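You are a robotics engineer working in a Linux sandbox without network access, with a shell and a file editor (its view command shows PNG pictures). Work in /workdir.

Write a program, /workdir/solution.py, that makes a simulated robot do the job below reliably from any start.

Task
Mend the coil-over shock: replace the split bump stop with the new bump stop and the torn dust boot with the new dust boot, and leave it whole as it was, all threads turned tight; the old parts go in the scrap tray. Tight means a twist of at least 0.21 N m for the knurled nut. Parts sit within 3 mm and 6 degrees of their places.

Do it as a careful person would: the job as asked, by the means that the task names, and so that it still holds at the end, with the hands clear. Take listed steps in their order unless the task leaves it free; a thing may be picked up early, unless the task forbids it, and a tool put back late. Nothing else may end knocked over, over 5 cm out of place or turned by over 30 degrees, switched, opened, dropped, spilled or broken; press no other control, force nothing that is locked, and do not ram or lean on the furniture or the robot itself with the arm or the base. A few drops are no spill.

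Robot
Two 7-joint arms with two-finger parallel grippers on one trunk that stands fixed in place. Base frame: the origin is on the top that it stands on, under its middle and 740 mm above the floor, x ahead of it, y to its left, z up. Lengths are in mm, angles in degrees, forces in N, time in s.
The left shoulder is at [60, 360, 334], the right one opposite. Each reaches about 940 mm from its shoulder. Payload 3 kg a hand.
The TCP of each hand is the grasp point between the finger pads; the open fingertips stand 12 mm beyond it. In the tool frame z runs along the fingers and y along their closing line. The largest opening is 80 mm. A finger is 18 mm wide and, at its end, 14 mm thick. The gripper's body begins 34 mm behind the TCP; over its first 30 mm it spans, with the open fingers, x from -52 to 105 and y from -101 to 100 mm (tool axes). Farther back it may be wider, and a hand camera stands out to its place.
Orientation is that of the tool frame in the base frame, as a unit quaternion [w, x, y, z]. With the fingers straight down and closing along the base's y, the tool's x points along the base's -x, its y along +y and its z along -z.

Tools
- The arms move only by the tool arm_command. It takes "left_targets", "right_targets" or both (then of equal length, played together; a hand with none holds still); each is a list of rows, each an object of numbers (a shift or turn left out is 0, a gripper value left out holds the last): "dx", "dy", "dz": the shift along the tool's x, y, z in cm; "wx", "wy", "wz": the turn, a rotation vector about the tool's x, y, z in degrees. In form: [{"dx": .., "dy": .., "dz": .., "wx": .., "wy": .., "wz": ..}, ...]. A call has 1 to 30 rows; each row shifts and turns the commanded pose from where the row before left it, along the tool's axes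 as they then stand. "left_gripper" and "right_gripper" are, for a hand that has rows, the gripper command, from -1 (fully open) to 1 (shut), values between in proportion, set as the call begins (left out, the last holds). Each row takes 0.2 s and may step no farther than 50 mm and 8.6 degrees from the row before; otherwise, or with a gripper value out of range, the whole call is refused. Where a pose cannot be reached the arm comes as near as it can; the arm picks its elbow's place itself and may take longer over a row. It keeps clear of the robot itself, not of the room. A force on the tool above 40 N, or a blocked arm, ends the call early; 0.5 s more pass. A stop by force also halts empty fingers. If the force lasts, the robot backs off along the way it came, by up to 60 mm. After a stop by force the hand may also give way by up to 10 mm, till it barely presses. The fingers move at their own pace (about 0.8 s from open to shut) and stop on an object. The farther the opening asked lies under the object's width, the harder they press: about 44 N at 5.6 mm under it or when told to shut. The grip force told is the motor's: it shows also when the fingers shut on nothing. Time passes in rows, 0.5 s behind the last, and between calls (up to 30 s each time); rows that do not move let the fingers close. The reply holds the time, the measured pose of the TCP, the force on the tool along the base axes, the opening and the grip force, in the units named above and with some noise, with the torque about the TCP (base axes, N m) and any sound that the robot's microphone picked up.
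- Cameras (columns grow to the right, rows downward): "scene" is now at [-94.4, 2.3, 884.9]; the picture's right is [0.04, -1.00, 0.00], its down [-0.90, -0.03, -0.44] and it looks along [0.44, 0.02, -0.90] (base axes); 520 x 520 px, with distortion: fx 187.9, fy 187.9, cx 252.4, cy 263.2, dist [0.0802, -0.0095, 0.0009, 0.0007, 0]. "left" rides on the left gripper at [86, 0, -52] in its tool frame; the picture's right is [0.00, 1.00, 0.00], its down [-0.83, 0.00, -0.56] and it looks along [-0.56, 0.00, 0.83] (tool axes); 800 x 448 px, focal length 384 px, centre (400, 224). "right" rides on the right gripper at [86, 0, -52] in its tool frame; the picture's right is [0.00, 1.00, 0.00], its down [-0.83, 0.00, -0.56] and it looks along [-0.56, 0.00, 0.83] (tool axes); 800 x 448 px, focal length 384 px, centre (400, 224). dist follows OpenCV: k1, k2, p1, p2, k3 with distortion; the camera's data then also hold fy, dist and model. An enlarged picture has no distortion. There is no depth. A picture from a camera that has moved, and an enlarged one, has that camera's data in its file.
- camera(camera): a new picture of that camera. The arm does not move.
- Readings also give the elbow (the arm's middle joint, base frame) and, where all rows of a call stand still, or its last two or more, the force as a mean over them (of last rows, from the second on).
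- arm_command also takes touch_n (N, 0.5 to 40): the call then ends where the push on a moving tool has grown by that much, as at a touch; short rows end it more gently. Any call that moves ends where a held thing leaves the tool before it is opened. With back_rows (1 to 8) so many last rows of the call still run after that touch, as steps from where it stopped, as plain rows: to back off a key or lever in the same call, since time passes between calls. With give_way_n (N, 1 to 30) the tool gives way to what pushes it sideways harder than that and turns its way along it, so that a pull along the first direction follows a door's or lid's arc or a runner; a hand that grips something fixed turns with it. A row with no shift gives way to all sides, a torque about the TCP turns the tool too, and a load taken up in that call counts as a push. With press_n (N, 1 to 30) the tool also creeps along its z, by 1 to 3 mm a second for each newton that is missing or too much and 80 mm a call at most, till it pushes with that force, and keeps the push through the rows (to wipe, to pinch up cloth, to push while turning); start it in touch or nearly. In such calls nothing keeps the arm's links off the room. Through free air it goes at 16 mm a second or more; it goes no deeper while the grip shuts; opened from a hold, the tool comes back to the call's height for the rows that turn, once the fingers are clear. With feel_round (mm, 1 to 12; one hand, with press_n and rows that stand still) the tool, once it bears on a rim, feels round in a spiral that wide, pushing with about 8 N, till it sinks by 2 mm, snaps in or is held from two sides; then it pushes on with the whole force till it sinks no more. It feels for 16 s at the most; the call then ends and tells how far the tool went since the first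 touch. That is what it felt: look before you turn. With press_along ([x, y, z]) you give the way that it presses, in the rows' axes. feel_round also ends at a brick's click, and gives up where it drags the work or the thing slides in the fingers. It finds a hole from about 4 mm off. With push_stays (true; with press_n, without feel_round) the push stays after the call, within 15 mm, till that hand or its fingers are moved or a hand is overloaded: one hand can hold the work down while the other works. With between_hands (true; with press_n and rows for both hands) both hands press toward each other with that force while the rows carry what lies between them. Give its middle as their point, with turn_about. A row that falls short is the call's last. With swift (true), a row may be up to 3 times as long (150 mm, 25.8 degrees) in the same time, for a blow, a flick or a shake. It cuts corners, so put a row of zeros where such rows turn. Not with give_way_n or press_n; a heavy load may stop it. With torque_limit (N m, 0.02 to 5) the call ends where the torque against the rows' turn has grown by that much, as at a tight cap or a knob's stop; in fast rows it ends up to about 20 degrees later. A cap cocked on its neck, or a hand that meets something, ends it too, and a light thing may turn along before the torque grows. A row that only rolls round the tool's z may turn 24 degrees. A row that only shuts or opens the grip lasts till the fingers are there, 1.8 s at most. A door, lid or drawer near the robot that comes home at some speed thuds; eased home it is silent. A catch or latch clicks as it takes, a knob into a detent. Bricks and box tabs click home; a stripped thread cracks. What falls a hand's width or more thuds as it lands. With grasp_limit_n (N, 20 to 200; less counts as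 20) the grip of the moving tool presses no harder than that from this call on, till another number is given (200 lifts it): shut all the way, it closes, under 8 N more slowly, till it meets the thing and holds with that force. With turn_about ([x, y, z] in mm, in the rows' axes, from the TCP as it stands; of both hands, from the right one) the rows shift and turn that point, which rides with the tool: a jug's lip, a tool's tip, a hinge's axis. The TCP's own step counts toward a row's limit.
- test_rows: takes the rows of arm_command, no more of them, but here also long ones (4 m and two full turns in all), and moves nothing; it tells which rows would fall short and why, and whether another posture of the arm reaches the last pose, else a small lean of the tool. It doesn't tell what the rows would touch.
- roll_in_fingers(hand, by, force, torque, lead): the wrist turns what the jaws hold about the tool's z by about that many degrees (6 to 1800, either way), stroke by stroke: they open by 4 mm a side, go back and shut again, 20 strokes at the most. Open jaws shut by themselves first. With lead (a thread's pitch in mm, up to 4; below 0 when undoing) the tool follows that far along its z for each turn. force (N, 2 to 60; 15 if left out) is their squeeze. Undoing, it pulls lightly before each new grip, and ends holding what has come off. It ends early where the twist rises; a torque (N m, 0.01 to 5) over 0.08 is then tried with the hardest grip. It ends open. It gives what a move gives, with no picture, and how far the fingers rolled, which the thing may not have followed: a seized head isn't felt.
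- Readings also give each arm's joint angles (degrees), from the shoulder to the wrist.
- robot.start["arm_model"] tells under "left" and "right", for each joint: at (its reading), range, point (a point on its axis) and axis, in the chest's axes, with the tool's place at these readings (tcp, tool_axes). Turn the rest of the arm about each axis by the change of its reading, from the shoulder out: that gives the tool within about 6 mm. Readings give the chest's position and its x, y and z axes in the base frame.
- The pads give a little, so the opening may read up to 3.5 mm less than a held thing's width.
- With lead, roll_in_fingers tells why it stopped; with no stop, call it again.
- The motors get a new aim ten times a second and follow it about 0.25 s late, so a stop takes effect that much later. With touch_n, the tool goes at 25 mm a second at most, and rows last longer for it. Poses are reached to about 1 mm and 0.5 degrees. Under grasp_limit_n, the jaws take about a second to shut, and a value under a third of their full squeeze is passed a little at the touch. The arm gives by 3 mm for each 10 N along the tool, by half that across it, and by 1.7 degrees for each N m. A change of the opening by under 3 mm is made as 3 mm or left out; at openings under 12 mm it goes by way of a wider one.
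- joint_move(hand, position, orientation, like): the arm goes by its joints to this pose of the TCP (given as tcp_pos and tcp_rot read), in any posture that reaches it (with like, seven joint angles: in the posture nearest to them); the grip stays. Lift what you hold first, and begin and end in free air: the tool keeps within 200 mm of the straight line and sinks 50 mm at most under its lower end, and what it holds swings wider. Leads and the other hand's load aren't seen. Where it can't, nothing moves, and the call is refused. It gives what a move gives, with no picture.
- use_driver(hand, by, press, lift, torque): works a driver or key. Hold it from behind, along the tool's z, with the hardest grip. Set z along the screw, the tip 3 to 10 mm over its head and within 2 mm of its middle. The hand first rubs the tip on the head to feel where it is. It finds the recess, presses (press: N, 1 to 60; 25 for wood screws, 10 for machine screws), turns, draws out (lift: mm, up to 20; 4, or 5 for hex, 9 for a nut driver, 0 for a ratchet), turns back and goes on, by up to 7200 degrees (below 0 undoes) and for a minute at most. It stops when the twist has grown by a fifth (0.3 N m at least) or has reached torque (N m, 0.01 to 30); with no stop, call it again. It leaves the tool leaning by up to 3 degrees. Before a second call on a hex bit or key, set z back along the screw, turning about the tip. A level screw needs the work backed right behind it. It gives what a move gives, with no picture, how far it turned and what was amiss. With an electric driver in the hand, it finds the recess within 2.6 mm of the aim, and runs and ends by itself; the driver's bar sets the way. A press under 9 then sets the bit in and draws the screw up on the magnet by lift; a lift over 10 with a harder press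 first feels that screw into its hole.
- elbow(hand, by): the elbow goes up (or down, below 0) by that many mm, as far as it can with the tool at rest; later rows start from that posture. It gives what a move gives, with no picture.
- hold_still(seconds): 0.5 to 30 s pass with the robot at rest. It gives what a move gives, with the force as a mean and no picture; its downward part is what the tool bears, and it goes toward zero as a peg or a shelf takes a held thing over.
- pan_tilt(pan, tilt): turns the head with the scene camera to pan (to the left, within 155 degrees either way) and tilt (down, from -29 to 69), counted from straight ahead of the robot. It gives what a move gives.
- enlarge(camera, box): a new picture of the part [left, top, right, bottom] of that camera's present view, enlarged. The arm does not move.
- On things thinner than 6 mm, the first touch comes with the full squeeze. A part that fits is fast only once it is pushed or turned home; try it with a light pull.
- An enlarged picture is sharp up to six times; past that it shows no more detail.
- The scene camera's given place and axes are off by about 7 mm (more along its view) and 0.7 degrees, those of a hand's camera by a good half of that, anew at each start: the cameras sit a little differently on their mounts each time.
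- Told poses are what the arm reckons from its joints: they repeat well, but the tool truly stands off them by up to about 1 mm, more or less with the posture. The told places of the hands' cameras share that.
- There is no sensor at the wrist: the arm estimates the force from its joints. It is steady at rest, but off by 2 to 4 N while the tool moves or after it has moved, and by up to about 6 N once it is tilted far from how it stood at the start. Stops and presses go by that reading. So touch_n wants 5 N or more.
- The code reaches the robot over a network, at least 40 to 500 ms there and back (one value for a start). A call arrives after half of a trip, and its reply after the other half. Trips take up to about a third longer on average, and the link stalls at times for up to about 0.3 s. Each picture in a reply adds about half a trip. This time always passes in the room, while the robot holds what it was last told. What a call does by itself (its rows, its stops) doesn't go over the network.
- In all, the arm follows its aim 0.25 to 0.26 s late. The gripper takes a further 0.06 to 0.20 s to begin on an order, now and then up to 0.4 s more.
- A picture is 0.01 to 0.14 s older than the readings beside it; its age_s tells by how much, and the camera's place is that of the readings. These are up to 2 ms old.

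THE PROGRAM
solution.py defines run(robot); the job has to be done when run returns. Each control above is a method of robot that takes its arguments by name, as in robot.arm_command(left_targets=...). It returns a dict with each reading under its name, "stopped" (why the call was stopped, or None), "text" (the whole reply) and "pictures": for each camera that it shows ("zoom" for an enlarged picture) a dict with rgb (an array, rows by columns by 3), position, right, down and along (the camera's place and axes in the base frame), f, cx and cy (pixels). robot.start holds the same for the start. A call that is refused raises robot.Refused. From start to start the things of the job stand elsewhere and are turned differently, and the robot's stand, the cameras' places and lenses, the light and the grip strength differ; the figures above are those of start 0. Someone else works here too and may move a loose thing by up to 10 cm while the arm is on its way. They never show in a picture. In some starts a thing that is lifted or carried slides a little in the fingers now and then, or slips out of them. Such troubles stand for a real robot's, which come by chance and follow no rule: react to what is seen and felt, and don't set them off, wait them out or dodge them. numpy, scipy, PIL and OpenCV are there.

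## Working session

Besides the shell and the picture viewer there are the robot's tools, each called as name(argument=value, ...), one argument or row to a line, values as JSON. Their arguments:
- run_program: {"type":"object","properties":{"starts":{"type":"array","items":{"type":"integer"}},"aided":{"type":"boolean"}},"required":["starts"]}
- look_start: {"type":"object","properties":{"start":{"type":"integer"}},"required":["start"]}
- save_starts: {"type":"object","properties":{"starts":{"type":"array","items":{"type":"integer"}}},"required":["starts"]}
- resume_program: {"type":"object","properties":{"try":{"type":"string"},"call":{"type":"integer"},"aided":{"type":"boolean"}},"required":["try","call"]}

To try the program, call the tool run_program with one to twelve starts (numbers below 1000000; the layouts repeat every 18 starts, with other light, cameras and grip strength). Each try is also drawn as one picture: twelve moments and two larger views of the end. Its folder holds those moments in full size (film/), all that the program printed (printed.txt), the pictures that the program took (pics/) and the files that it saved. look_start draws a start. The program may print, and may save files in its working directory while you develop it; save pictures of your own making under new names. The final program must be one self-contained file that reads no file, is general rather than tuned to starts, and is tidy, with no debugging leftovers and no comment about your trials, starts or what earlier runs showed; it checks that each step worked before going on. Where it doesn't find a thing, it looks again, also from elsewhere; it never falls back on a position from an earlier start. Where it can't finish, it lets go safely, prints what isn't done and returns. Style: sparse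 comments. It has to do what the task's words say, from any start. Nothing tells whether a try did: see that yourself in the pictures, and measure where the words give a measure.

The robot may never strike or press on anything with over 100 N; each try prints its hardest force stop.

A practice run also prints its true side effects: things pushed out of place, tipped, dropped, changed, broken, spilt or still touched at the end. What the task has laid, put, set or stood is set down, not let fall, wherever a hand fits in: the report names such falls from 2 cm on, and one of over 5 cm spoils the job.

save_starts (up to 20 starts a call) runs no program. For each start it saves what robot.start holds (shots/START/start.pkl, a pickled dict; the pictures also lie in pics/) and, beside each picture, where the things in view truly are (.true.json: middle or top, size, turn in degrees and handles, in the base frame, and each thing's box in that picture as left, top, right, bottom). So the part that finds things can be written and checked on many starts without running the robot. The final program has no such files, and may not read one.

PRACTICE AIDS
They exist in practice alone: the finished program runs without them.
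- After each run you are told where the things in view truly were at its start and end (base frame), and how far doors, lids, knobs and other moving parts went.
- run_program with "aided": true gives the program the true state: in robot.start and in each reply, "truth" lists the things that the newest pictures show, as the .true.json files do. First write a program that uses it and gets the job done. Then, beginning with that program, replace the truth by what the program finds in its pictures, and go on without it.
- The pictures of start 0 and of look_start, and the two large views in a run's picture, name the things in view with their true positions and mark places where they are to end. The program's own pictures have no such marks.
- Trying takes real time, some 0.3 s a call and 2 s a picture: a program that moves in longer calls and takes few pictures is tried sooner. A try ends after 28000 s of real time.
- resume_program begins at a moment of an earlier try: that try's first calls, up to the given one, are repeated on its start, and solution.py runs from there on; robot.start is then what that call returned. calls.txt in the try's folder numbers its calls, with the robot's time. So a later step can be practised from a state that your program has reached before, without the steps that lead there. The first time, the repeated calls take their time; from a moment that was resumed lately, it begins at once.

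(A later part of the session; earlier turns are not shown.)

```bash
cd /workdir; cat src/a_head* src/b_arm* src/c_plan*
```

```text
"""Renews the bump stop and the dust boot of a coil-over shock.

Lengths are in mm and angles in degrees. A hand's stance is five numbers: its TCP, its heading
(the way from the fingers to the wrist, seen from above) and its lean (0 is fingers straight down).
"""
from copy import copy
from dataclasses import dataclass, replace
from typing import NamedTuple

import cv2
import numpy as np
from scipy.spatial.transform import Rotation

UP = np.array([0.0, 0.0, 1.0])


class Halt(Exception):
    """The job cannot go on."""


class Retry(Exception):
    """This attempt at a step failed and the hand is free to make another."""


def turn(vector):
    return Rotation.from_rotvec(np.radians(vector)).as_matrix()


def attitude(heading, lean):
    heading, lean = np.broadcast_arrays(heading, lean)
    yaw = turn(np.multiply.outer(heading, UP))
    pitch = turn(np.multiply.outer(lean, [0.0, 1.0, 0.0]))
    return yaw @ pitch @ np.diag([-1.0, 1.0, -1.0])


def at(xy, z):
    return np.array([xy[0], xy[1], z], float)


def stances(tcps, headings, leans):
    return np.stack(np.broadcast_arrays(*np.moveaxis(tcps, -1, 0), headings, leans), -1).astype(float)


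def first(items):
    return items[0]


def length(vector):
    return np.linalg.norm(vector, axis=-1)


def bearing(vector):
    vector = np.asarray(vector)
    return np.degrees(np.arctan2(vector[..., 1], vector[..., 0]))


def wrap(angle):
    return (angle + 180) % 360 - 180


def circle(angles):
    """Outward and forward unit vectors on a level circle."""
    c, s = np.cos(angles), np.sin(angles)
    return np.stack([c, s, 0 * c], -1), np.stack([-s, c, 0 * c], -1)


def ring(radius, z, count):
    return radius * circle(np.linspace(0, 2 * np.pi, count, endpoint=False))[0] + z * UP


def rectangle(x, y, z):
    return np.array([[x, y, z], [-x, y, z], [-x, -y, z], [x, -y, z]], float)


def lattice(step, *reaches):
    """Shifts up to these reaches along each axis."""
    lines = [step * np.arange(-int(reach / step), int(reach / step) + 1) for reach in reaches]
    return np.stack(np.meshgrid(*lines), -1).reshape(-1, len(reaches))


def solve(misses, values, doubt, weights, spread):
    """Robust least squares that holds each value near zero as far as its doubt asks."""
    slopes = np.stack([misses(values + 0.01 * unit) - misses(values) for unit in np.eye(len(values))], 1) / 0.01
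    for _ in range(5):
        now = misses(values)
        weighted = slopes.T * weights / (1 + (now / spread) ** 2) ** 2 / 4
        values = values - np.linalg.solve(weighted @ slopes + np.diag(doubt ** -2), weighted @ now + values / doubt ** 2)
    return values


class Arm:
    """One arm: its kinematics, its commanded pose and its moves."""

    def __init__(self, robot, side):
        self.robot, self.side = robot, side
        self.sign = 1 if side == "left" else -1
        model, chest = robot.start["arm_model"][side], np.array(robot.start["chest position"])
        self.zero, self.limits = np.array(model["at"]), np.array(model["range"])
        self.pivots, self.axes = np.array(model["point"]) + chest, np.array(model["axis"])
        self.zero_tcp, self.zero_tool = np.array(model["tcp"]) + chest, np.array(model["tool_axes"]).T
        self.shoulder = self.pivots[0, :2]
        self.lens, self.shock = np.zeros(6), None
        self.in_the_way = np.zeros((0, 3))
        self.note(robot.start)
        self.aim, self.aim_tool = self.tcp, self.tool
        self.heading, self.lean = float(bearing(-self.tool[:, 0])), 0.0

    @property
    def stance(self):
        return stances(self.aim, self.heading, self.lean)

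    def note(self, reply):
        w, x, y, z = reply[self.side + "_tcp_rot"]
        self.tool = Rotation.from_quat([x, y, z, w]).as_matrix()
        self.tcp = np.array(reply[self.side + "_tcp_pos"], float)
        self.twist = reply[self.side + "_moment"][2]
        self.width = reply[self.side + "_width"]
        self.joints = np.array(reply[self.side + "_joint angles"], float)
        return reply["stopped"] or ""

    def forward(self, joints):
        rot, shift = np.tile(np.eye(3), (len(joints), 1, 1)), np.zeros((len(joints), 3))
        pivots, axes = [], []
        for i, (pivot, axis) in enumerate(zip(self.pivots, self.axes)):
            pivots.append(rot @ pivot + shift)
            axes.append(rot @ axis)
            rot = rot @ turn(np.outer(joints[:, i] - self.zero[i], axis))
            shift = pivots[-1] - rot @ pivot
        return rot @ self.zero_tcp + shift, rot @ self.zero_tool, np.stack(pivots, 1), np.stack(axes, 1)

    def inverse(self, wanted):
        """Elbow-up joint angles for many stances, and how far each stays from the joint limits."""
        tcps, headings, leans = wanted[:, :3], wanted[:, 3], wanted[:, 4]
        azimuth = bearing(tcps[:, :2] - self.shoulder)
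        joints = np.tile([0.0, 20, 0, 115, 0, 80, 0], (len(tcps), 1))
        joints[:, 0], joints[:, 6] = -self.sign * azimuth, self.sign * (headings - azimuth)
        tools, (low, high) = attitude(headings, leans), self.limits.T
        for step in range(22):
            tcp, tool, pivots, axes = self.forward(joints)
            spin = Rotation.from_matrix(tools @ tool.transpose(0, 2, 1)).as_rotvec()
            error = np.hstack([(tcps - tcp) / 300, spin])
            jac = np.concatenate([np.cross(axes, tcp[:, None] - pivots) / 300, axes], 2).transpose(0, 2, 1)
            ease = -0.3 * ((2 * joints - low - high) / (high - low)) ** 7
            ease[:, 2] -= 0.3 * np.radians(joints[:, 2])
            ease *= step < 17
            rest = error[..., None] - jac @ ease[..., None]
            solved = np.linalg.solve(jac @ jac.transpose(0, 2, 1) + 1e-3 * np.eye(6), rest)
            change = np.degrees((jac.transpose(0, 2, 1) @ solved)[..., 0] + ease)
            change /= np.maximum(1, np.abs(change).max(1, keepdims=True) / 25)
            joints = np.clip(joints + change, low, high)
        spare = np.minimum(joints - low, high - joints).min(1)
        return joints, np.where(length(error) < 0.005, spare, -1)

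    def headings(self, xy, step=10):
        """The headings that the wrist can take over a place."""
        return bearing(xy[:2] - self.shoulder) + self.sign * np.arange(-190, 101, step)

    def path(self, start, end, pace, extra_swing=0):
        """Stances from one to another, on an arc about the shoulder."""
        ends = np.array([start, end])
        offsets = ends[:, :2] - self.shoulder
        ends[:, 0], ends[:, 1] = length(offsets), np.radians(bearing(offsets))
        change = ends[1] - ends[0]
        way = length(change[:3] * [1, ends[:, 0].max(), 1])
        count = int(max(way / pace, (length(change[3:]) + extra_swing) / 8)) + 1
        steps = np.r_[0.5 + np.arange(count), count] if count > 3 else 1 + np.arange(count)
        path = ends[0] + np.outer(steps / count, change)
        path[:, :2] = self.shoulder + path[:, :1] * np.c_[np.cos(path[:, 1]), np.sin(path[:, 1])]
        return path

    def command(self, rows, opening=None, **options):
        if opening is not None:
            options[self.side + "_gripper"] = float(np.clip(1 - opening / 40, -1, 1))
        rows = [{key: float(value) for key, value in row.items()} for row in rows]
        return self.note(self.robot.arm_command(**{self.side + "_targets": rows}, **options))

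    def move(self, goal, pace=45, **options):
        """Goes to a stance or to a bare TCP; returns why the arm stopped short, or an empty string."""
        end = np.r_[goal, self.stance[len(goal):]]
        askew = Rotation.from_matrix(self.aim_tool @ attitude(self.heading, self.lean).T).as_rotvec(degrees=True)
        path = self.path(self.stance, end, pace, length(askew))
        tools = turn(np.linspace(askew, 0, len(path) + 1)[1:]) @ attitude(path[:, 3], path[:, 4])
        rows, tcp, tool = [], self.aim, self.aim_tool
        for next_tcp, next_tool in zip(path[:, :3], tools):
            spin = Rotation.from_matrix(tool.T @ next_tool).as_rotvec(degrees=True)
            rows.append(dict(zip(("dx", "dy", "dz", "wx", "wy", "wz"), np.r_[tool.T @ (next_tcp - tcp) / 10, spin])))
            tcp, tool = next_tcp, next_tool
        for start in range(0, len(rows), 30):
            stopped = self.command(rows[start:start + 30], **options)
            if stopped:
                break
        if stopped:
            nearest = np.argmin(length(path[:, :3] - self.tcp) + 100 * length(tools - self.tool).sum(1))
            self.heading, self.lean = path[nearest, 3:]
            if "row's line" in stopped and length(end[:2] - self.aim[:2]) < 2:
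                self.aim, self.aim_tool = at(end, self.tcp[2]), tool
            else:
                self.adopt(1)
        else:
            self.aim, self.aim_tool, self.heading, self.lean = tcp, tool, *end[3:]
            if length(self.tcp - tcp) > 1.5:
                self.note(self.robot.hold_still(seconds=0.5))
            self.adopt(0.35 if length(self.tcp - tcp) < 1.5 else 1)
        return stopped

    def adopt(self, share):
        """Rows count from the commanded pose, which the arm does not tell: keep it near the measured one."""
        spin = Rotation.from_matrix(self.tool @ self.aim_tool.T).as_rotvec(degrees=True)
        self.aim = self.aim + share * (self.tcp - self.aim)
        self.aim_tool = turn(share * spin) @ self.aim_tool

    def roll(self, angle, lead=0.0, pace=24, **options):
        """Turns the upright hand about the vertical, rising by lead a turn; a positive angle undoes a thread."""
        count = int(abs(angle) / pace) + 1
        stopped = self.command([{"wz": -angle / count, "dz": -lead * angle / count / 3600}] * count, **options)
        if stopped:
            angle = np.sign(angle) * ((np.sign(angle) * (bearing(-self.tool[:, 0]) - self.heading) + 20) % 360 - 20)
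        self.heading += angle
        self.aim, self.aim_tool = self.aim + UP * lead * angle / 360, turn(UP * angle) @ self.aim_tool
        if stopped or "press_n" in options:
            self.adopt(1)
        return stopped

    def tug(self):
        """Pulls lightly upward; tells whether the hand rose freely, and goes back if it did not."""
        before = self.tcp[2]
        self.command([{"dz": -0.15}] * 2)
        if self.tcp[2] - before > 2:
            self.aim = self.aim + 3 * UP
            return True
        self.command([{"dz": 0.3}])
        return False

    def feel_in(self, force):
        """Presses down and feels round till what is held sinks."""
        self.command([{"dx": 0}] * 5, press_n=force, feel_round=2, press_along=(-self.tool[2]).tolist())
        self.adopt(1)

    def grip(self, opening, **options):
        self.command([{"dx": 0}], opening, **options)

    def pinch(self, opening):
        """Closes on something soft, again if need be, till the jaws come to rest close to this opening."""
        for _ in range(6):
            self.grip(opening + 10)
            self.grip(opening + 0.5, grasp_limit_n=20)
            widths = []
            for _ in range(4):
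                self.note(self.robot.hold_still(seconds=0.5))
                widths.append(self.width)
            if np.abs(np.array(widths[1:]) - opening).max() < 0.9:
                return


@dataclass
class Block:
    """An upright obstacle: a box with rounded edges whose near face may slope back."""
    centre: np.ndarray
    top: float
    half: tuple = (0, 0)
    radius: float = 0
    yaw: float = 0
    slope: float = 0

    def distance(self, points):
        local = (points - at(self.centre, 0)) @ turn(UP * self.yaw)
        x, y, z = np.moveaxis(local, -1, 0)
        front = (self.slope * z - x - self.half[0]) / np.hypot(1, self.slope)
        along, across = np.maximum(front, x - self.half[0]), np.abs(y) - self.half[1]
        side = np.hypot(np.maximum(along, 0), np.maximum(across, 0)) + np.minimum(np.maximum(along, across), 0)
        side, above = side - self.radius, z - self.top
        return np.hypot(np.maximum(side, 0), np.maximum(above, 0)) + np.minimum(np.maximum(side, above), 0)


ROBOT_BLOCKS = [
    Block(np.array([0, 0]), 75, radius=52),
    Block(np.array([10, 0]), 112, half=(66, 30)),
    Block(np.array([-50, 0]), 900, half=(75, 35)),
    Block(np.array([25, 360]), 420, half=(30, 10), radius=90),
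    Block(np.array([25, -360]), 420, half=(30, 10), radius=90),
]


def box_points(*spans):
    """Points on the faces of a box."""
    lines = [np.linspace(a, b, int(abs(b - a) / 17) + 2) for a, b in spans]
    points = np.stack(np.meshgrid(*lines), -1).reshape(-1, 3)
    return points[np.any([np.isin(points[:, i], span) for i, span in enumerate(spans)], 0)]


def finger_points(opening):
    """The corners of the two fingers, in the tool frame."""
    section = (0, 11), (14, 11), (0, -8), (18, -8), (28, -22), (36, -36)
    return np.array([[[x, side * (opening / 2 + y), z] for x in (-9, 9) for y, z in section] for side in (-1, 1)])


def jaw_points(opening):
    """The fingers and the gap that their tips close over."""
    return np.vstack([*finger_points(opening), lattice(1, 1, 6, 0) * (9, opening / 13, 0) + (0, 0, 11)])


PALM = np.vstack([
    box_points((-18, 18), (-101, 101), (-37, -38)), box_points((-29, 29), (-101, 101), (-75, -105)),
    box_points((-52, -28), (-15, 15), (-48, -84)), box_points((76, 113), (-22, 22), (-53, -87)),
    np.linspace((28, 0, -90), (85, 0, -70), 5), ring(50, -105, 12), ring(72, -120, 12), ring(72, -160, 12),
])


def link_points(pivots):
    """Centres of balls of 65 mm radius that cover an arm from its elbow to its wrist."""
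    elbow, wrist, flange = pivots[:, 3], pivots[:, 5], pivots[:, 6]
    return np.stack([elbow + s * (wrist - elbow) for s in np.linspace(0, 1, 6)] + [(wrist + flange) / 2], 1)


def depth(points, lean):
    """How far below the TCP these points of the tool frame reach at a lean."""
    return -(points @ attitude(0, lean)[2]).min()


def clearance(arm, wanted, points, blocks):
    """For each stance, the least room round the hand's points and the wrist; very low where out of reach."""
    joints, spare = arm.inverse(wanted)
    tcps = wanted[:, :3]
    points = tcps[:, None] + np.vstack([points, PALM]) @ attitude(wanted[:, 3], wanted[:, 4]).transpose(0, 2, 1)
    links = link_points(arm.forward(joints)[2])
    room = np.minimum(4 * points[:, -len(PALM):, 2].min(1), links[..., 2].min(1) - 65)
    for block in blocks + ROBOT_BLOCKS:
        near = block.distance(tcps) < 260
        if near.any():
            room[near] = np.minimum(room[near], block.distance(points[near]).min(1))
        room = np.minimum(room, block.distance(links[:, 3:]).min(1) - 65)
    for ball in arm.in_the_way:
        room = np.minimum(room, np.minimum(length(points - ball).min(1), length(links - ball).min(1) - 50) - 110)
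    return np.where(spare > 6, np.minimum(room, 2 * spare), -100)
```

```bash
cd /workdir; cat src/d_parts* src/d_z* src/e_view*
```

```text
@dataclass
class Pose:
    """Where a thing's foot is and how it is turned; its own z is its axis."""
    foot: np.ndarray
    frame: np.ndarray

    @classmethod
    def upright(cls, foot, yaw=0.0):
        return cls(np.array(foot, float), turn(UP * yaw))

    @property
    def axis(self):
        return self.frame[:, 2]

    @property
    def tilt(self):
        return np.degrees(np.arccos(np.clip(self.axis[2], -1, 1)))

    @property
    def yaw(self):
        return bearing(self.frame[:, 0])

    def point(self, height):
        return self.foot + height * self.axis

    def outward(self, points):
        return points @ self.frame.T + self.foot

    def inward(self, points):
        return (points - self.foot) @ np.linalg.inv(self.frame).T

    def moved(self, shift, rotation=np.eye(3), about=np.zeros(3)):
        return Pose(rotation @ (self.foot - about) + about + shift, rotation @ self.frame)


class Lathe:
    """A solid of revolution, given by the corners (radius, height) of its section."""
    yaws, spin = (0,), 0.01

    def __init__(self, *corners):
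        self.corners = np.array(corners, float)
        self.section = np.zeros((800, 200), np.uint8)
        cv2.fillPoly(self.section, [np.round(self.corners * 4).astype(np.int32)], 1)
        self.section = cv2.erode(self.section, np.ones((3, 3)))

    def contains(self, points):
        rows = np.clip(np.round(points[..., 2] * 4), 0, 799).astype(int)
        columns = np.minimum(np.round(length(points[..., :2]) * 4), 199).astype(int)
        return (self.section[rows, columns] > 0) & (points[..., 2] > 0)

    def edges(self, eye):
        """Points and tangents of the rims and of the outline as seen from the eye."""
        points, tangents = [], []
        for (r, z), (next_r, next_z) in zip(self.corners, np.roll(self.corners, -1, 0)):
            out, forward = circle(np.linspace(0, 2 * np.pi, int(16 + 1.5 * r) * (r > 0), endpoint=False))
            points.append(r * out + z * UP)
            tangents.append(forward)
            if abs(next_z - z) < 2:
                continue
            flare = (next_r - r) / (next_z - z)
            cosine = (r + flare * (eye[2] - z)) / (length(eye[:2]) + 1e-6)
            if abs(cosine) < 1:
                count = int(abs(next_z - z) / 2)
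                heights = (np.arange(count)[:, None] + 0.5) / count * (next_z - z)
                for out in circle(np.arctan2(eye[1], eye[0]) + np.array([-1, 1]) * np.arccos(cosine))[0]:
                    points.append(r * out + z * UP + heights * (flare * out + UP))
                    tangents.append(np.tile(flare * out + UP, (count, 1)))
        return np.vstack(points), np.vstack(tangents)


class Coil:
    """A right-handed wire helix, given by its height after so many turns."""
    yaws, spin = range(0, 360, 30), 20

    def __init__(self, radius, wire, turns, heights):
        self.radius, self.wire, self.turns, self.heights = radius, wire, turns, heights
        self.corners = np.array([[radius + wire, heights[0] - wire], [radius + wire, heights[-1] + wire]])

    def contains(self, points):
        turns = bearing(points)[..., None] / 360 % 1 + np.arange(self.turns[-1])
        rise = np.abs(points[..., 2:] - np.interp(turns, self.turns, self.heights, right=-99)).min(-1)
        return np.hypot(length(points[..., :2]) - self.radius, rise) < self.wire - 0.4

    def edges(self, eye):
        turns = np.arange(0, self.turns[-1], 0.025)
        out, _ = circle(2 * np.pi * turns)
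        middle = self.radius * out + np.outer(np.interp(turns, self.turns, self.heights), UP)
        tangents = np.gradient(middle, axis=0)
        side = np.cross(tangents, middle - eye)
        side *= self.wire / length(side)[:, None]
        return np.vstack([middle + side, middle - side]), np.vstack([tangents, tangents])


class Frame:
    """Straight edges round closed outlines, with a solid box under them."""

    def __init__(self, *outlines, spacing=4, box=(0, 0, 0)):
        self.box = np.array(box) - 0.5
        points, tangents = [], []
        for outline in map(np.array, outlines):
            for start, end in zip(outline, np.roll(outline, -1, 0)):
                count = max(1, int(length(end - start) / spacing))
                points.append(start + np.outer((np.arange(count) + 0.5) / count, end - start))
                tangents.append(np.tile(end - start, (count, 1)))
        self.points, self.tangents = np.vstack(points), np.vstack(tangents)

    def contains(self, points):
        return (np.abs(points) < self.box).all(-1)

    def edges(self, eye):
        return self.points, self.tangents


class Group:
    """Shapes on one axis, each at its height."""

    def __init__(self, *members, filling):
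        self.members, self.filling = members, filling

    def contains(self, points):
        return np.any([shape.contains(points - z * UP) for shape, z in self.members + ((self.filling, 0),)], 0)

    def edges(self, eye):
        found = [(shape.edges(eye - z * UP), z) for shape, z in self.members]
        return np.vstack([points + z * UP for (points, _), z in found]), np.vstack([tangents for (_, tangents), _ in found])


@dataclass(frozen=True)
class Part:
    """A part of the shock. Seat is where its foot sits on the shock; other heights count from its foot.

    It is gripped at grip with that lean when it stands, and at waist when it does not.
    A force of 0 means that it is too soft to be squeezed.
    """
    name: str
    shape: object
    tint: tuple
    height: float
    radius: float
    seat: float
    grip: float
    waist: float
    width: float
    lean: float
    force: float
    soft: bool = False

    @property
    def size(self):
        return max(self.height, 2 * self.radius)

    @property
    def opening(self):
        return min(80, self.width + 22)

    def skin(self, pose):
        return pose.outward(np.vstack([ring(r, z, 24) for r, z in self.shape.corners]))

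    def middle(self, pose):
        return pose.point(self.height / 2)

    def block(self, pose):
        half = self.height / 2 * length(pose.axis[:2]), 0
        return Block(self.middle(pose), self.skin(pose)[:, 2].max(), half, self.radius, bearing(pose.axis))

    def resting(self, xy, frame, floor):
        """The pose in which it touches the floor with its middle over xy."""
        pose = Pose(at(xy, 0) - frame[:, 2] * self.height / 2, frame)
        return pose.moved(UP * (floor - self.skin(pose)[:, 2].min()))


# Tints are bounds on red/green, green/blue and brightness, against the grey of the bench.
ANY = 0, 99
RED = (1.45, 99), (0.7, 1.2), ANY
BLUE = ANY, (0, 0.72), ANY
PALE = (0.85, 1.15), (0.85, 1.15), (0.6, 99)

NUT = Part("knurled nut", Lathe((5.2, 0), (10.4, 0.6), (10.4, 5), (14.7, 5.5), (14.7, 15.3), (6.15, 16)),
           tint=((0.85, 1.2), (0.8, 1.05), (0, 0.85)),
           height=16, radius=15, seat=180, grip=13.5, waist=10.5, width=30, lean=0, force=25)
CAP = Part("spring top cap", Lathe((5.3, 0), (22.5, 0.5), (22.5, 5), (29, 6), (29, 12), (28, 13), (18, 13.9),
                                   (18, 18), (13.5, 19), (14, 20.8), (5.3, 21)),
           tint=((0.85, 1.3), (0.8, 1.8), ANY),
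           height=21, radius=29, seat=158, grip=18.5, waist=10, width=57.5, lean=0, force=30)
SPRING = Part("coil spring", Coil(26, 2.75, (0, 0.8, 5.7, 6.5), (3, 3.5, 94.5, 95)), tint=RED,
              height=98, radius=29, seat=65, grip=97, waist=86, width=58, lean=0, force=25)
OLD_BOOT = Part("torn dust boot", Lathe((0, 0), (19, 0), (29, 0), (29, 3), (22, 3), (22, 83.5), (20.7, 87), (7.8, 87), (0, 87)),
                tint=((0.9, 1.3), (0.9, 1.15), (0.2, 0.75)),
                height=87, radius=29, seat=62, grip=73, waist=70, width=44, lean=43, force=20)
OLD_STOP = Part("split bump stop", Lathe((7, 0), (14.5, 0), (16, 1.5), (16, 9), (13, 10.5), (15, 12.5), (15, 17),
                                         (11.6, 18.5), (12.9, 20.5), (12, 26), (6.5, 26)),
                tint=((1.15, 1.9), (1.15, 1.9), (0, 0.75)),
                height=26, radius=16, seat=112, grip=17, waist=11, width=32, lean=42, force=20)
NEW_BOOT = replace(OLD_BOOT, name="new dust boot", tint=((0.85, 1.2), (0.8, 1.05), (0, 0.55)), force=0, soft=True)
NEW_STOP = replace(OLD_STOP, name="new bump stop", tint=((1.0, 1.35), (1.55, 99), (0.3, 99)), grip=19, soft=True)

ROD_TIP = 190
PITCH = 1.5
COLUMN = (33, 64), (17, 112), (6, ROD_TIP)  # radius and top of the spring seat, the damper and the rod
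ROD = Lathe((0, 100), (6, 100), (6, 155), (5, 155), (5, ROD_TIP), (0, ROD_TIP))
BOLTS = rectangle(33, 48, 13)
PLATE = Frame(rectangle(45, 60, 0), rectangle(45, 60, 8), *(BOLTS[:, None] + ring(4.2, 0, 12)), box=(45, 60, 8))
WHOLE = Group((PLATE, 0), (CAP.shape, CAP.seat), (NUT.shape, NUT.seat),
              filling=Lathe((0, 8), (22, 8), (22, 50), (33, 50), (33, 66), (30, 66), (30, 160), (0, 160)))
TRAY = Frame(rectangle(87, 77, 35), rectangle(82, 72, 35), spacing=6)
LEAFLET = Frame([(-96, -210, 0), (-96, 210, 0), (57, 210, 265), (57, -210, 265)], spacing=8)


class View:
    """A picture with its camera. The lens is the camera's offset from its told place, in its own axes."""
    EDGE = 0.02

    def __init__(self, picture, lens=np.zeros(6)):
        self.picture, self.rgb = picture, picture["rgb"].astype(np.float32)
        self.f, self.middle = picture["f"], np.array([picture["cx"], picture["cy"]])
        self.told = Pose(np.array(picture["position"]), np.c_[picture["right"], picture["down"], picture["along"]])
        self.correct(lens)
        self.open = np.ones(self.rgb.shape[:2], np.uint8)
        self.open[:3] = self.open[-3:] = self.open[:, :3] = self.open[:, -3:] = 0
        smooth = cv2.GaussianBlur(self.rgb, (0, 0), 0.9)
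        level = 8 * (cv2.GaussianBlur(self.rgb.mean(2), (0, 0), 5)[..., None] + 25)
        across, down = cv2.Sobel(smooth, -1, 1, 0) / level, cv2.Sobel(smooth, -1, 0, 1) / level
        self.sharp = np.dstack([(across * across).mean(2), (across * down).mean(2), (down * down).mean(2)])
        soft = self.sharp / (self.sharp[..., :1] + self.sharp[..., 2:] + self.EDGE ** 2)
        self.soft = cv2.GaussianBlur(soft, (0, 0), 1.0)
        self.busy = self.soft[..., 0] + self.soft[..., 2] > 0.6
        some = smooth[::4, ::4].reshape(-1, 3)
        pale = some[(some.max(1) < 1.35 * some.min(1)) & (some.min(1) > 70)]
        red, green, blue = np.moveaxis((smooth + 4) / (np.median(pale, 0) + 4 if len(pale) else 160), -1, 0)
        self.tones = np.dstack([red / green, green / blue, np.max([red, green, blue], 0)])

    def correct(self, lens):
        self.camera = Pose(self.told.outward(lens[:3]), self.told.frame @ turn(lens[3:]))

    def coarse(self, point, scale):
        """This view, shrunk till a pixel spans so many millimetres at a point."""
        factor = min(1, self.scale(point) / scale)
        rgb, shown = (cv2.resize(image, None, fx=factor, fy=factor, interpolation=cv2.INTER_AREA) for image in (self.rgb, self.open))
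        cx, cy = (self.middle + 0.5) * factor - 0.5
        view = View({**self.picture, "rgb": rgb, "f": self.f * factor, "cx": cx, "cy": cy})
        view.camera, view.open = self.camera, view.open & shown
        return view

    def without(self, solids):
        """This view, blind to whatever these clouds of points cover."""
        view = copy(self)
        view.open = self.open.copy()
        for points in solids:
            view.open[self.hull(points, 3)] = 0
        return view

    def tinted(self, tint):
        low, high = np.transpose(tint)
        return ((self.tones > low) & (self.tones < high)).all(2)

    def likely(self, mask, z, size, count):
        """The places on a level about which a mask is densest."""
        grid = np.stack(np.meshgrid(np.arange(-200, 900, 3.0), np.arange(-750, 750, 3.0), z), -1)[:, :, 0]
        density = self.sample((mask * self.open).astype(np.float32), self.project(grid))
        density = cv2.GaussianBlur(density, (0, 0), size / 8.5)
        places = []
        while len(places) < count and density.max() > 0.04:
            places.append(grid.reshape(-1, 3)[density.argmax()])
            density[length(grid - places[-1]) < size] = 0
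        return places

    def project(self, points):
        local = (points - self.camera.foot) @ self.camera.frame
        return local[..., :2] / np.maximum(local[..., 2:], 1) * self.f + self.middle

    def on_level(self, pixels, z):
        flat = (np.asarray(pixels) - self.middle) / self.f
        rays = np.concatenate([flat, np.ones_like(flat[..., :1])], -1) @ self.camera.frame.T
        return self.camera.foot + rays * (z - self.camera.foot[2]) / np.minimum(rays[..., 2:], -0.02)

    def scale(self, point):
        """Millimetres per pixel at a point."""
        return max((point - self.camera.foot) @ self.camera.axis, 30) / self.f

    def hull(self, points, grow=0):
        mask = np.zeros_like(self.open)
        ahead = points[self.camera.inward(points)[:, 2] > 10]
        if len(ahead):
            cv2.fillConvexPoly(mask, cv2.convexHull(self.project(ahead).round().astype(np.int32)), 1)
        return cv2.dilate(mask, np.ones((2 * grow + 1,) * 2)) > 0

    def sample(self, image, pixels):
        if not pixels.size:
            return np.zeros(pixels.shape[:-1] + image.shape[2:])
        grid = pixels.reshape(-1, pixels.shape[-2], 2).astype(np.float32)
        return cv2.remap(image, grid, None, cv2.INTER_LINEAR).reshape(pixels.shape[:-1] + image.shape[2:])

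    def contrast(self, tensor, pixels, normals):
        """Squared contrast across the expected edges, less that along them."""
        xx, xy, yy = np.moveaxis(self.sample(tensor, pixels), -1, 0)
        x, y = np.moveaxis(normals, -1, 0)
        return np.maximum((xx - yy) * (x * x - y * y) + 4 * xy * x * y, 0)

    def outline(self, shape, pose, others=()):
        """The edge points of a shape that this view can show, and their normals in the picture."""
        points, tangents = shape.edges(pose.inward(self.camera.foot))
        points, tangents = pose.outward(points), tangents @ pose.frame.T
        shown = self.sample(self.open, self.project(points)) > 0
        points, tangents = points[shown], tangents[shown]
        sight = self.camera.foot - points
        sight /= length(sight)[:, None]
        rays = points[:, None] + sight[:, None] * np.geomspace(1, 200, 64)[:, None]
        shown = length(np.cross(sight, tangents)) > 0.3 * length(tangents)
        for solid, place in [(shape, pose), *others]:
            shown &= ~solid.contains(place.inward(rays)).any(1)
        points, tangents = points[shown], tangents[shown]
        ahead = self.project(points + 0.01 * tangents) - self.project(points)
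        return points, ahead[:, ::-1] * [1, -1] / length(ahead)[:, None]

    def match(self, points, normals, reach):
        """For each expected edge point, where the picture has that edge and how surely (0 to 1)."""
        steps = np.arange(-reach - 0.5, reach + 0.6, 0.5)
        pixels = self.project(points)
        power = self.contrast(self.sharp, pixels + steps[:, None, None] * normals, normals)
        power = cv2.GaussianBlur(power.astype(np.float32), (1, 3), 0)
        before, here, after = power[:-2], power[1:-1], power[2:]
        sure = here / (here + self.EDGE ** 2) * (here >= before) * (here > after)
        best = (sure * np.exp(-(steps[1:-1, None] / reach) ** 2)).argmax(0), np.arange(len(points))
        bend = np.minimum(before[best] - 2 * here[best] + after[best], -1e-12)
        offset = steps[1:-1][best[0]] + np.clip(0.25 * (before[best] - after[best]) / bend, -0.25, 0.25)
        return pixels + offset[:, None] * normals, sure[best]

    def search(self, shape, poses, shifts, others=()):
        """The best of these poses under any of these shifts, with the share of its edges that show."""
        best = 0, poses[0]
        for pose in poses:
            points, normals = self.outline(shape, pose, others)
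            if len(points) < 15:
                continue
            some = slice(None, None, len(points) // 200 + 1)
            scores = self.contrast(self.soft, self.project(points[some] + shifts[:, None]), normals[some]).mean(1)
            if scores.max() > best[0]:
                best = scores.max(), pose.moved(shifts[scores.argmax()])
        return best

    def fit(self, shape, pose, doubt, others=()):
        """Refines a pose; doubt tells how far it may shift along and turn about the base axes."""
        start, change, doubt = pose, np.zeros(6), np.array(doubt, float)
        about = pose.point(shape.corners[:, 1].mean()) if hasattr(shape, "corners") else pose.foot
        for reach in 5, 3, 2, 2:
            points, normals = self.outline(shape, pose, others)
            if len(points) < 15:
                return 0, pose
            targets, sure = self.match(points, normals, reach)
            local = pose.inward(points)

            def misses(change):
                pixels = self.project(start.moved(change[:3], turn(change[3:]), about).outward(local))
                return ((pixels - targets) * normals).sum(1)

            change = solve(misses, change, doubt, sure, reach / 3)
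            pose = start.moved(change[:3], turn(change[3:]), about)
        return np.mean(sure * np.exp(-(misses(change) / 1.2) ** 2)), pose

    def spot(self, shape, places, yaws, reach):
        """The best fit of a large thing that stands on the bench near one of these places."""
        best = 0, None
        for place in places:
            coarse = self.coarse(place, 2)
            poses = [Pose.upright(at(place, 0), yaw) for yaw in yaws]
            _, pose = coarse.search(shape, poses, lattice(1.7 * coarse.scale(place), *reach, 0))
            best = max(best, self.fit(shape, pose, (9, 9, 0.5, 0.1, 0.1, 4)), key=first)
        return best

    def shows(self, points):
        """The share of these points that lie in the open part of the picture."""
        return self.sample(self.open, self.project(points)).mean()

    def filled(self, part, pose):
        """How well a part's outline is filled with its tint, from 0 to 1."""
        inside = self.hull(part.skin(pose)) & (self.open > 0)
        return min(1, self.tinted(part.tint)[inside].mean() / 0.4) if inside.any() else 0

    def guesses(self, part, place, floor, tilted):
        """Poses of a part that shows at a place: tilted any way, or else standing on either end."""
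        for tilt in range(18, 180, 18) if tilted else (0, 180):
            if tilt <= 90 or part is not SPRING:
                lean = turn([0, tilt, 0])
                middle = self.on_level(self.project(place), part.middle(part.resting(place, lean, floor))[2])
                for yaw in np.linspace(0, 360, int(28 * abs(lean[0, 2])) + 1, endpoint=False):
                    for spin in part.shape.yaws[::3 if tilted else 1]:
                        yield part.resting(middle, turn(UP * yaw) @ lean @ turn(UP * spin), floor)

    def recognise(self, part, guesses):
        """The best fit of a loose part from these guesses, and how well its edges and its tint show."""
        place, tilted = part.middle(guesses[0]), 1 < guesses[0].tilt < 179
        coarse, fine = self.coarse(place, part.size / 65), self.coarse(place, part.size / 170)
        reach = 6 + 0.2 * part.size
        shifts = lattice(1.5 * coarse.scale(place), reach, reach, 0)
        doubt = (4, 4, 3, 10, 10, 10) if tilted else (4, 4, 0.3, 0.05, 0.05, part.shape.spin)
        best = 0, None
        for _, pose in sorted((coarse.search(part.shape, [pose], shifts) for pose in guesses), key=first)[-12:]:
            if tilted:
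                nearby = [pose.moved(0, turn(tip), part.middle(pose)) for tip in lattice(6, 6, 6, 0) @ pose.frame.T]
                _, pose = coarse.search(part.shape, nearby, shifts[length(shifts) < reach / 3])
            score, pose = fine.fit(part.shape, coarse.fit(part.shape, pose, doubt)[1], doubt)
            score *= self.filled(part, pose) * min(1, 2 * self.shows(part.skin(pose))) * (0.9 if tilted else 1)
            best = max(best, (score, pose), key=first)
        return best
```

```bash
cd /workdir; cat src/f_bench* src/g_hands*
```

```text
class Bench:
    """What is known of the things on the bench, and the looks that tell it."""

    def __init__(self, robot):
        self.robot = robot
        self.head, self.head_shift = View(robot.start["pictures"]["scene"]), np.zeros(3)
        self.shock = self.tray = self.leaflet = self.overview = None
        self.places, self.false_leads = {}, []

    def rod(self, height):
        return self.shock.foot + UP * height

    def height(self, part):
        """How high on the shock a part sits; 0 if it is elsewhere."""
        offset = self.places[part].foot - self.shock.foot if part in self.places else 0 * UP
        return offset[2] if length(offset[:2]) < 8 and offset[2] > 40 else 0

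    def seated(self, part):
        return abs(self.height(part) - part.seat) < 3.5

    def in_tray(self, points):
        return (np.abs(self.tray.inward(points)[..., :2]) < (82, 72)).all(-1)

    def floor(self, point):
        on_plate = (np.abs(self.shock.inward(point)[:2]) < (45, 60)).all()
        return 8 if on_plate else 4 if self.in_tray(point) else 0

    def bare(self, spots):
        """Which of these spots the overview showed as plain bench."""
        plain = (self.overview.tinted(PALE) & ~self.overview.busy).astype(np.float32)
        return self.overview.sample(plain, self.overview.project(spots[:, None] + lattice(12, 48, 48, 0))).mean(1) > 0.9

    def blocks(self, but=None, shock=True):
        if self.shock is None:
            return []
        blocks = [part.block(pose) for part, pose in self.places.items() if part is not but and (shock or not self.height(part))]
        if shock:
            blocks += [Block(self.shock.foot, top, radius=radius) for radius, top in COLUMN]
            blocks += [Block(bolt, 13, radius=4) for bolt in self.shock.outward(BOLTS)]
            blocks.append(Block(self.shock.foot, 6, (45, 60), yaw=self.shock.yaw))
        for x, y, half in (84.5, 0, (3, 77)), (-84.5, 0, (3, 77)), (0, 74.5, (87, 3)), (0, -74.5, (87, 3)):
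            blocks.append(Block(self.tray.outward(at((x, y), 0)), 35, half, yaw=self.tray.yaw))
        return blocks + [Block(self.leaflet.foot, 268, (97, 210), 8, self.leaflet.yaw, 0.55)]

    def solids(self, but):
        """Clouds of points that cover the known things."""
        column = [np.vstack([ring(radius, 8, 12), ring(radius, top, 12)]) + self.shock.foot for radius, top in COLUMN]
        others = [part.skin(pose) for part, pose in self.places.items() if part is not but]
        return column + others + [self.leaflet.outward(LEAFLET.points)]

    def head_view(self, points):
        """An enlarged picture from the head that takes in these points."""
        pixels = self.head.project(points)
        middle, half = (pixels.min(0) + pixels.max(0)) / 2, np.ptp(pixels, axis=0).max() / 2
        box = np.clip(np.r_[middle - half, middle + half], 0, len(self.head.rgb))
        view = View(self.robot.enlarge(camera="scene", box=box.astype(int).tolist())["pictures"]["zoom"])
        view.camera = view.camera.moved(self.head_shift)
        return view

    def hand_view(self, arm):
        view = View(self.robot.camera(camera=arm.side)["pictures"][arm.side], arm.lens)
        return view.without(arm.tcp + finger_points(arm.width) @ arm.tool.T)

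    def survey(self):
        """Finds the tray, the leaflet and, the first time, the shock."""
        for tilt in None, 66, 56:
            if tilt:
                self.robot.pan_tilt(pan=0, tilt=tilt)
                self.head = View(self.robot.camera(camera="scene")["pictures"]["scene"])
            view = self.head_view(np.array([[x, y, z] for x, z in ((70, 0), (700, 270)) for y in (-600, 560)]))
            blue, red, printed = view.tinted(BLUE), view.tinted(RED), view.tinted(PALE) & view.busy
            shock = (1, self.shock) if self.shock else view.spot(WHOLE, view.likely(blue, 8, 90, 4), range(-90, 90, 6), (36, 36))
            tray = view.spot(TRAY, view.likely(red, 20, 150, 2), range(0, 180, 4), (24, 24))
            leaflet = view.spot(LEAFLET, view.likely(printed, 230, 300, 2), range(-30, 31, 2), (150, 130))
            if min(shock[0], tray[0], leaflet[0]) > 0.42:
                break
        for name, (score, _), least in ("shock", shock, 0.42), ("scrap tray", tray, 0.36), ("leaflet", leaflet, 0.2):
            if score < least:
                raise Halt("could not find the " + name)
        self.shock, self.tray, self.leaflet, self.overview = shock[1], tray[1], leaflet[1], view

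    def calibrate(self, arm, views):
        """Solves views of the whole shock for the hand camera's offset and the shock's place as this arm reckons it."""
        def shock(values):
            return self.shock.moved(values[6:9], turn(UP * values[9]), self.shock.foot)

        def matched(view, pose, reach):
            points, normals = view.outline(WHOLE, pose)
            return view, pose.inward(points), normals, *view.match(points, normals, reach)

        def misses(values):
            for view in views:
                view.correct(values[:6])
            return np.concatenate([((view.project(shock(values).outward(points)) - targets) * normals).sum(1)
                                   for view, points, normals, targets, _ in found])

        def solved(values, spreads):
            sure = np.concatenate([match[4] for match in found])
            for spread in spreads:
                values = solve(misses, values, np.r_[4, 4, 8, 0.6, 0.6, 0.6, 20, 20, 1, 3], sure, spread)
            return np.mean(sure * np.exp(-(misses(values) / 1.2) ** 2)), values

        values, found = np.zeros(10), []
        for view in views:
            _, pose = view.search(WHOLE, [shock(values)], lattice(0.9, 9, 9, 9) if found else lattice(1.5, 30, 30, 9))
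            found.append(matched(view, view.fit(WHOLE, pose, (4, 4, 4, 0.6, 0.6, 2))[1], 2))
            _, values = solved(values, (20, 4, 1))
        for reach in 3, 2:
            found = [matched(view, shock(values), reach) for view in views]
            score, values = solved(values, (0.7,))
        if score > 0.5:
            arm.lens, arm.shock = values[:6], shock(values)
            shift = at(arm.shock.foot - self.shock.foot, 0)
            self.shock, self.tray, self.leaflet = arm.shock, self.tray.moved(shift), self.leaflet.moved(shift)
            self.places = {part: pose.moved(shift) for part, pose in self.places.items()}
            self.head_shift, self.overview.camera = self.head_shift + shift, self.overview.camera.moved(shift)

    def see_tray(self, view):
        score, pose = view.without(self.solids(None)).spot(TRAY, [self.tray.foot], self.tray.yaw + np.arange(-6, 7, 3), (20, 20))
        if score > 0.4:
            self.tray = pose
        return score > 0.4

    def see_on_rod(self, view, part):
        """Looks for a part anywhere between its seat and the rod's tip."""
        best, hiding = (0, None), [(ROD, self.shock)]
        heights = np.outer(np.arange(-2, ROD_TIP + 1 - part.seat, 0.6), UP)
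        shifts = (lattice(0.6, 1.2, 1.2, 0)[:, None] + heights).reshape(-1, 3)
        for yaw in part.shape.yaws:
            _, pose = view.search(part.shape, [Pose.upright(self.rod(part.seat), yaw)], shifts, hiding)
            pose = Pose(at(self.shock.foot, pose.foot[2]), pose.frame)
            best = max(best, view.fit(part.shape, pose, (0.5, 0.5, 3, 0.5, 0.5, part.shape.spin), hiding), key=first)
        return self.keep(part, best[0] and best[0] * view.filled(part, best[1]), best[1], 0.29)

    def trials(self, views, part, thorough):
        """Views and guesses for a loose part: as it was last seen, then standing where its tint shows, then tilted."""
        known, leads = [self.places[part]] if part in self.places else [], []
        if known and known[0].tilt < 20:
            middle = part.middle(known[0])
            known = [part.resting(middle, turn(UP * known[0].yaw), self.floor(middle))]
        for view in (view.without(self.solids(part)) for view in views):
            if known:
                yield view, known
            places = [place for place in view.likely(view.tinted(part.tint) & view.busy, part.height / 2, part.size, 10)
                      if all(length(place - part.middle(pose)) < 140 for pose in known) and self.could_hold(place)]
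            leads += [(view, place) for place in places[:3]]
        for tilted in (False, True)[:1 + thorough]:
            for view, place in leads:
                yield view, list(view.guesses(part, place, self.floor(place), tilted))

    def sight(self, views, part, thorough=True):
        best = 0, None
        for view, guesses in self.trials(views, part, thorough):
            best = max(best, view.recognise(part, guesses), key=first)
            if best[0] > 0.55:
                break
        return best

    def could_hold(self, place):
        offset = place - self.shock.foot
        return (offset[0] < 380 and abs(offset[1]) < 600 and place[0] > 20
                and all(block.distance(place) > 0 for block in ROBOT_BLOCKS)
                and sum(length(place - lead) < 30 for lead in self.false_leads) < 2)

    def keep(self, part, score, pose, least=0.4):
        if score > least:
            self.places[part] = pose
        return score > least

    def see_loose(self, view, part):
        return self.keep(part, *self.sight([view], part))

    def refresh(self, view, but=None):
        """Follows the loose parts in a view, since someone may have moved them."""
        for part, pose in list(self.places.items()):
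            if part is not but and not self.height(part) and view.without(self.solids(part)).shows(part.skin(pose)) > 0.6:
                self.keep(part, *self.sight([view], part, False), 0.5)

    def scan(self, parts):
        """Searches the bench for loose parts with the head camera, a piece at a time."""
        tiles = [rectangle(240, 250, 0) + (x, self.shock.foot[1] + y, 0) for x in (210, 510) for y in (-370, 0, 370)]
        views = [self.head_view(tile) for tile in tiles]
        for part in parts:
            self.keep(part, *self.sight(views, part))


class Option(NamedTuple):
    score: float
    room: float
    arm: Arm
    stance: np.ndarray
    opening: float

    def raised(self, z):
        return np.r_[self.stance[:2], z, self.stance[3:]]


class Hands:
    """Moves one arm at a time among the things on the bench, and minds what it holds."""

    def __init__(self, robot, bench):
        self.bench = bench
        self.arms = [Arm(robot, "left"), Arm(robot, "right")]
        self.held = self.hold = None
        self.turned = {}

    def points(self, opening):
        """The fingers and what they hold, in the tool frame."""
        return np.vstack([jaw_points(opening)] + ([self.held.skin(self.hold)] if self.held else []))

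    def best(self, arm, wanted, opening, blocks, cost=0, enough=30, loaded=True):
        """The best of these stances: one with room round it that can be reached from above."""
        above = np.maximum(wanted, (-np.inf, -np.inf, 280, -np.inf, -np.inf))
        points = self.points(opening) if loaded else jaw_points(opening)
        room = np.minimum(clearance(arm, wanted, points, blocks), clearance(arm, above, points, []))
        swing = np.abs(wanted[:, 3] - arm.heading)
        scores = np.minimum(room, enough) - 100 * (room < 2) - cost - swing / 60 - 2 * (swing > 4) - 5 * (arm is not self.arm)
        i = np.argmax(scores)
        return Option(scores[i], room[i], arm, wanted[i], opening)

    def go(self, goal):
        """A move through free air."""
        for _ in range(4):
            stopped = self.arm.move(goal)
            if stopped and self.held:
                self.check_hold()
            if stopped and "left the tool" not in stopped:
                raise Retry("the hand met something")
            if not stopped and length(self.arm.tcp - goal[:3]) < 3:
                return
        raise Retry("the hand fell short")

    def travel(self, goal):
        """Rises, crosses at the lowest height that is clear and comes down to a stance."""
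        arm, points, blocks = self.arm, self.points(self.arm.width), self.bench.blocks()
        start = arm.stance
        lowest = 125 + max(depth(points, lean) for lean in (start[4], goal[4]))
        away = bearing((start + goal)[:2] / 2 - arm.shoulder)
        turning = arm.shoulder + 430 * circle(np.radians(away))[0][:2]
        detour = [np.r_[turning, 0, away + end[3] - bearing(end[:2] - arm.shoulder), 0] for end in (start, goal)]
        best = 0, None
        for via, height in [(via, height) for via in ([], detour) for height in np.arange(lowest, 450, 30)]:
            stops = [np.r_[stop[:2], max(stop[2], height), stop[3:]] for stop in (start, *via, goal)]
            path = np.vstack([arm.path(a, b, 25) for a, b in zip(stops, stops[1:])])
            best = max(best, (clearance(arm, path, points, blocks).min(), stops), key=first)
            if best[0] > 20 or (best[0] > 10 and height > 419):
                break
        if best[1] is None:
            raise Retry("there is no clear way")
        for stop in best[1] + [goal]:
            if length(stop - arm.stance) > 1:
                self.go(stop)

    def lower(self, goal, slack):
        """Goes down by feel; tells whether the hand got within slack of the goal."""
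        for _ in range(6):
            before = self.arm.tcp[2]
            self.arm.move(goal, touch_n=7)
            if self.arm.tcp[2] - goal[2] < slack or before - self.arm.tcp[2] < 1.5:
                break
        return self.arm.tcp[2] - goal[2] < slack

    def lift(self, z):
        for _ in range(4):
            if not self.arm.move(at(self.arm.aim, z), touch_n=12):
                return
            self.check_hold()
        raise Retry("it does not lift")

    def park(self):
        arm = self.arm
        spot = arm.shoulder + (290, arm.sign * 170)
        self.travel(np.r_[spot, 440, bearing(spot - arm.shoulder) - arm.sign * 45, 0])
        tcp, _, pivots, _ = arm.forward(arm.joints[None])
        for other in self.arms:
            if other is not arm:
                other.in_the_way = np.vstack([link_points(pivots)[0], (tcp + pivots[:, 6]) / 2, (pivots[:, 0] + pivots[:, 3]) / 2])

    def use(self, arm):
        if arm is not self.arm:
            self.park()
            self.arm = arm
            self.bench.shock = arm.shock or self.bench.shock

    def look(self):
        view = self.bench.hand_view(self.arm)
        return view.without([self.held.skin(self.hold.moved(self.arm.tcp, self.arm.tool))]) if self.held else view

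    def grasp(self, part):
        arm = self.arm
        if part.force:
            arm.grip(0, grasp_limit_n=part.force)
        else:
            arm.pinch(part.width - 4)
        if not -9 < arm.width - part.width < 3:
            raise Retry("the fingers did not close on it")
        self.take(part)

    def take(self, part):
        hold = self.bench.places.pop(part).moved(-self.arm.tool.T @ self.arm.tcp, self.arm.tool.T)
        self.held, self.hold = part, hold.moved((0, -part.middle(hold)[1], 0))
        self.turned[part] = self.turned.get(part, 0) - self.arm.heading
        self.check_hold(4)

    def check_hold(self, reach=8):
        """Looks how the held part sits in the fingers; raises Retry if it has gone."""
        arm, part = self.arm, self.held
        view = self.bench.hand_view(arm)
        squash = np.diag([1, min(1, (arm.width + 1) / part.width) if part.soft else 1, 1])
        for wider, swing in (1, 0), (2, 24), (2, 96):
            guess = Pose(self.hold.foot, squash @ self.hold.frame).moved(arm.tcp, arm.tool)
            pivots = [guess.moved(0, turn(arm.tool[:, 1] * angle), arm.tcp) for angle in range(-swing, swing + 1, 8)]
            _, pose = view.search(part.shape, pivots, lattice(0.6 * wider, reach * wider, 1.2, reach * wider) @ arm.tool.T)
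            score, pose = view.fit(part.shape, pose, (3, 3, 3, 1.5, 1.5, min(part.shape.spin, 1)))
            if score * view.filled(part, pose) > 0.3 and arm.width > part.width - 9:
                hold = pose.moved(-arm.tool.T @ arm.tcp, arm.tool.T)
                self.hold = Pose(hold.foot, np.linalg.inv(squash) @ hold.frame)
                return
        if arm.width < part.width - 9 or view.filled(part, guess) < 0.5 * (not part.force):
            self.held = None
            raise Retry("it slipped out of the fingers")

    def upright_lean(self):
        """The lean at which the held part is upright."""
        return 11 + wrap(np.degrees(np.arctan2(self.hold.axis[0], -self.hold.axis[2])) - 11)

    def holds_well(self):
        """Whether the held part can go onto the shock in this grip."""
        part, height = self.held, self.hold.inward(np.zeros(3))[2]
        centred = part is not NUT or abs(part.middle(self.hold)[0]) < 1.6
        return abs(self.upright_lean() - part.lean) < 5 and -5 < height - part.grip < 9 and centred

    def landing_height(self, lean):
        """How high over a floor the TCP is when the held part, or else the hand, comes down on it."""
        return max(depth(self.held.skin(self.hold), lean), depth(finger_points(80), lean) + 2, depth(PALM, lean) + 6)

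    def release(self, opening):
        self.bench.places[self.held] = self.hold.moved(self.arm.tcp, self.arm.tool)
        self.turned[self.held] += self.arm.heading
        self.held = None
        self.arm.grip(opening)

    def back_off(self):
        if not self.held:
            self.arm.grip(min(80, max(self.arm.width, 40) + 12))
        self.arm.move(at(self.arm.aim, max(self.arm.aim[2], ROD_TIP + 25 + depth(self.points(80), self.arm.lean))), touch_n=15)
```

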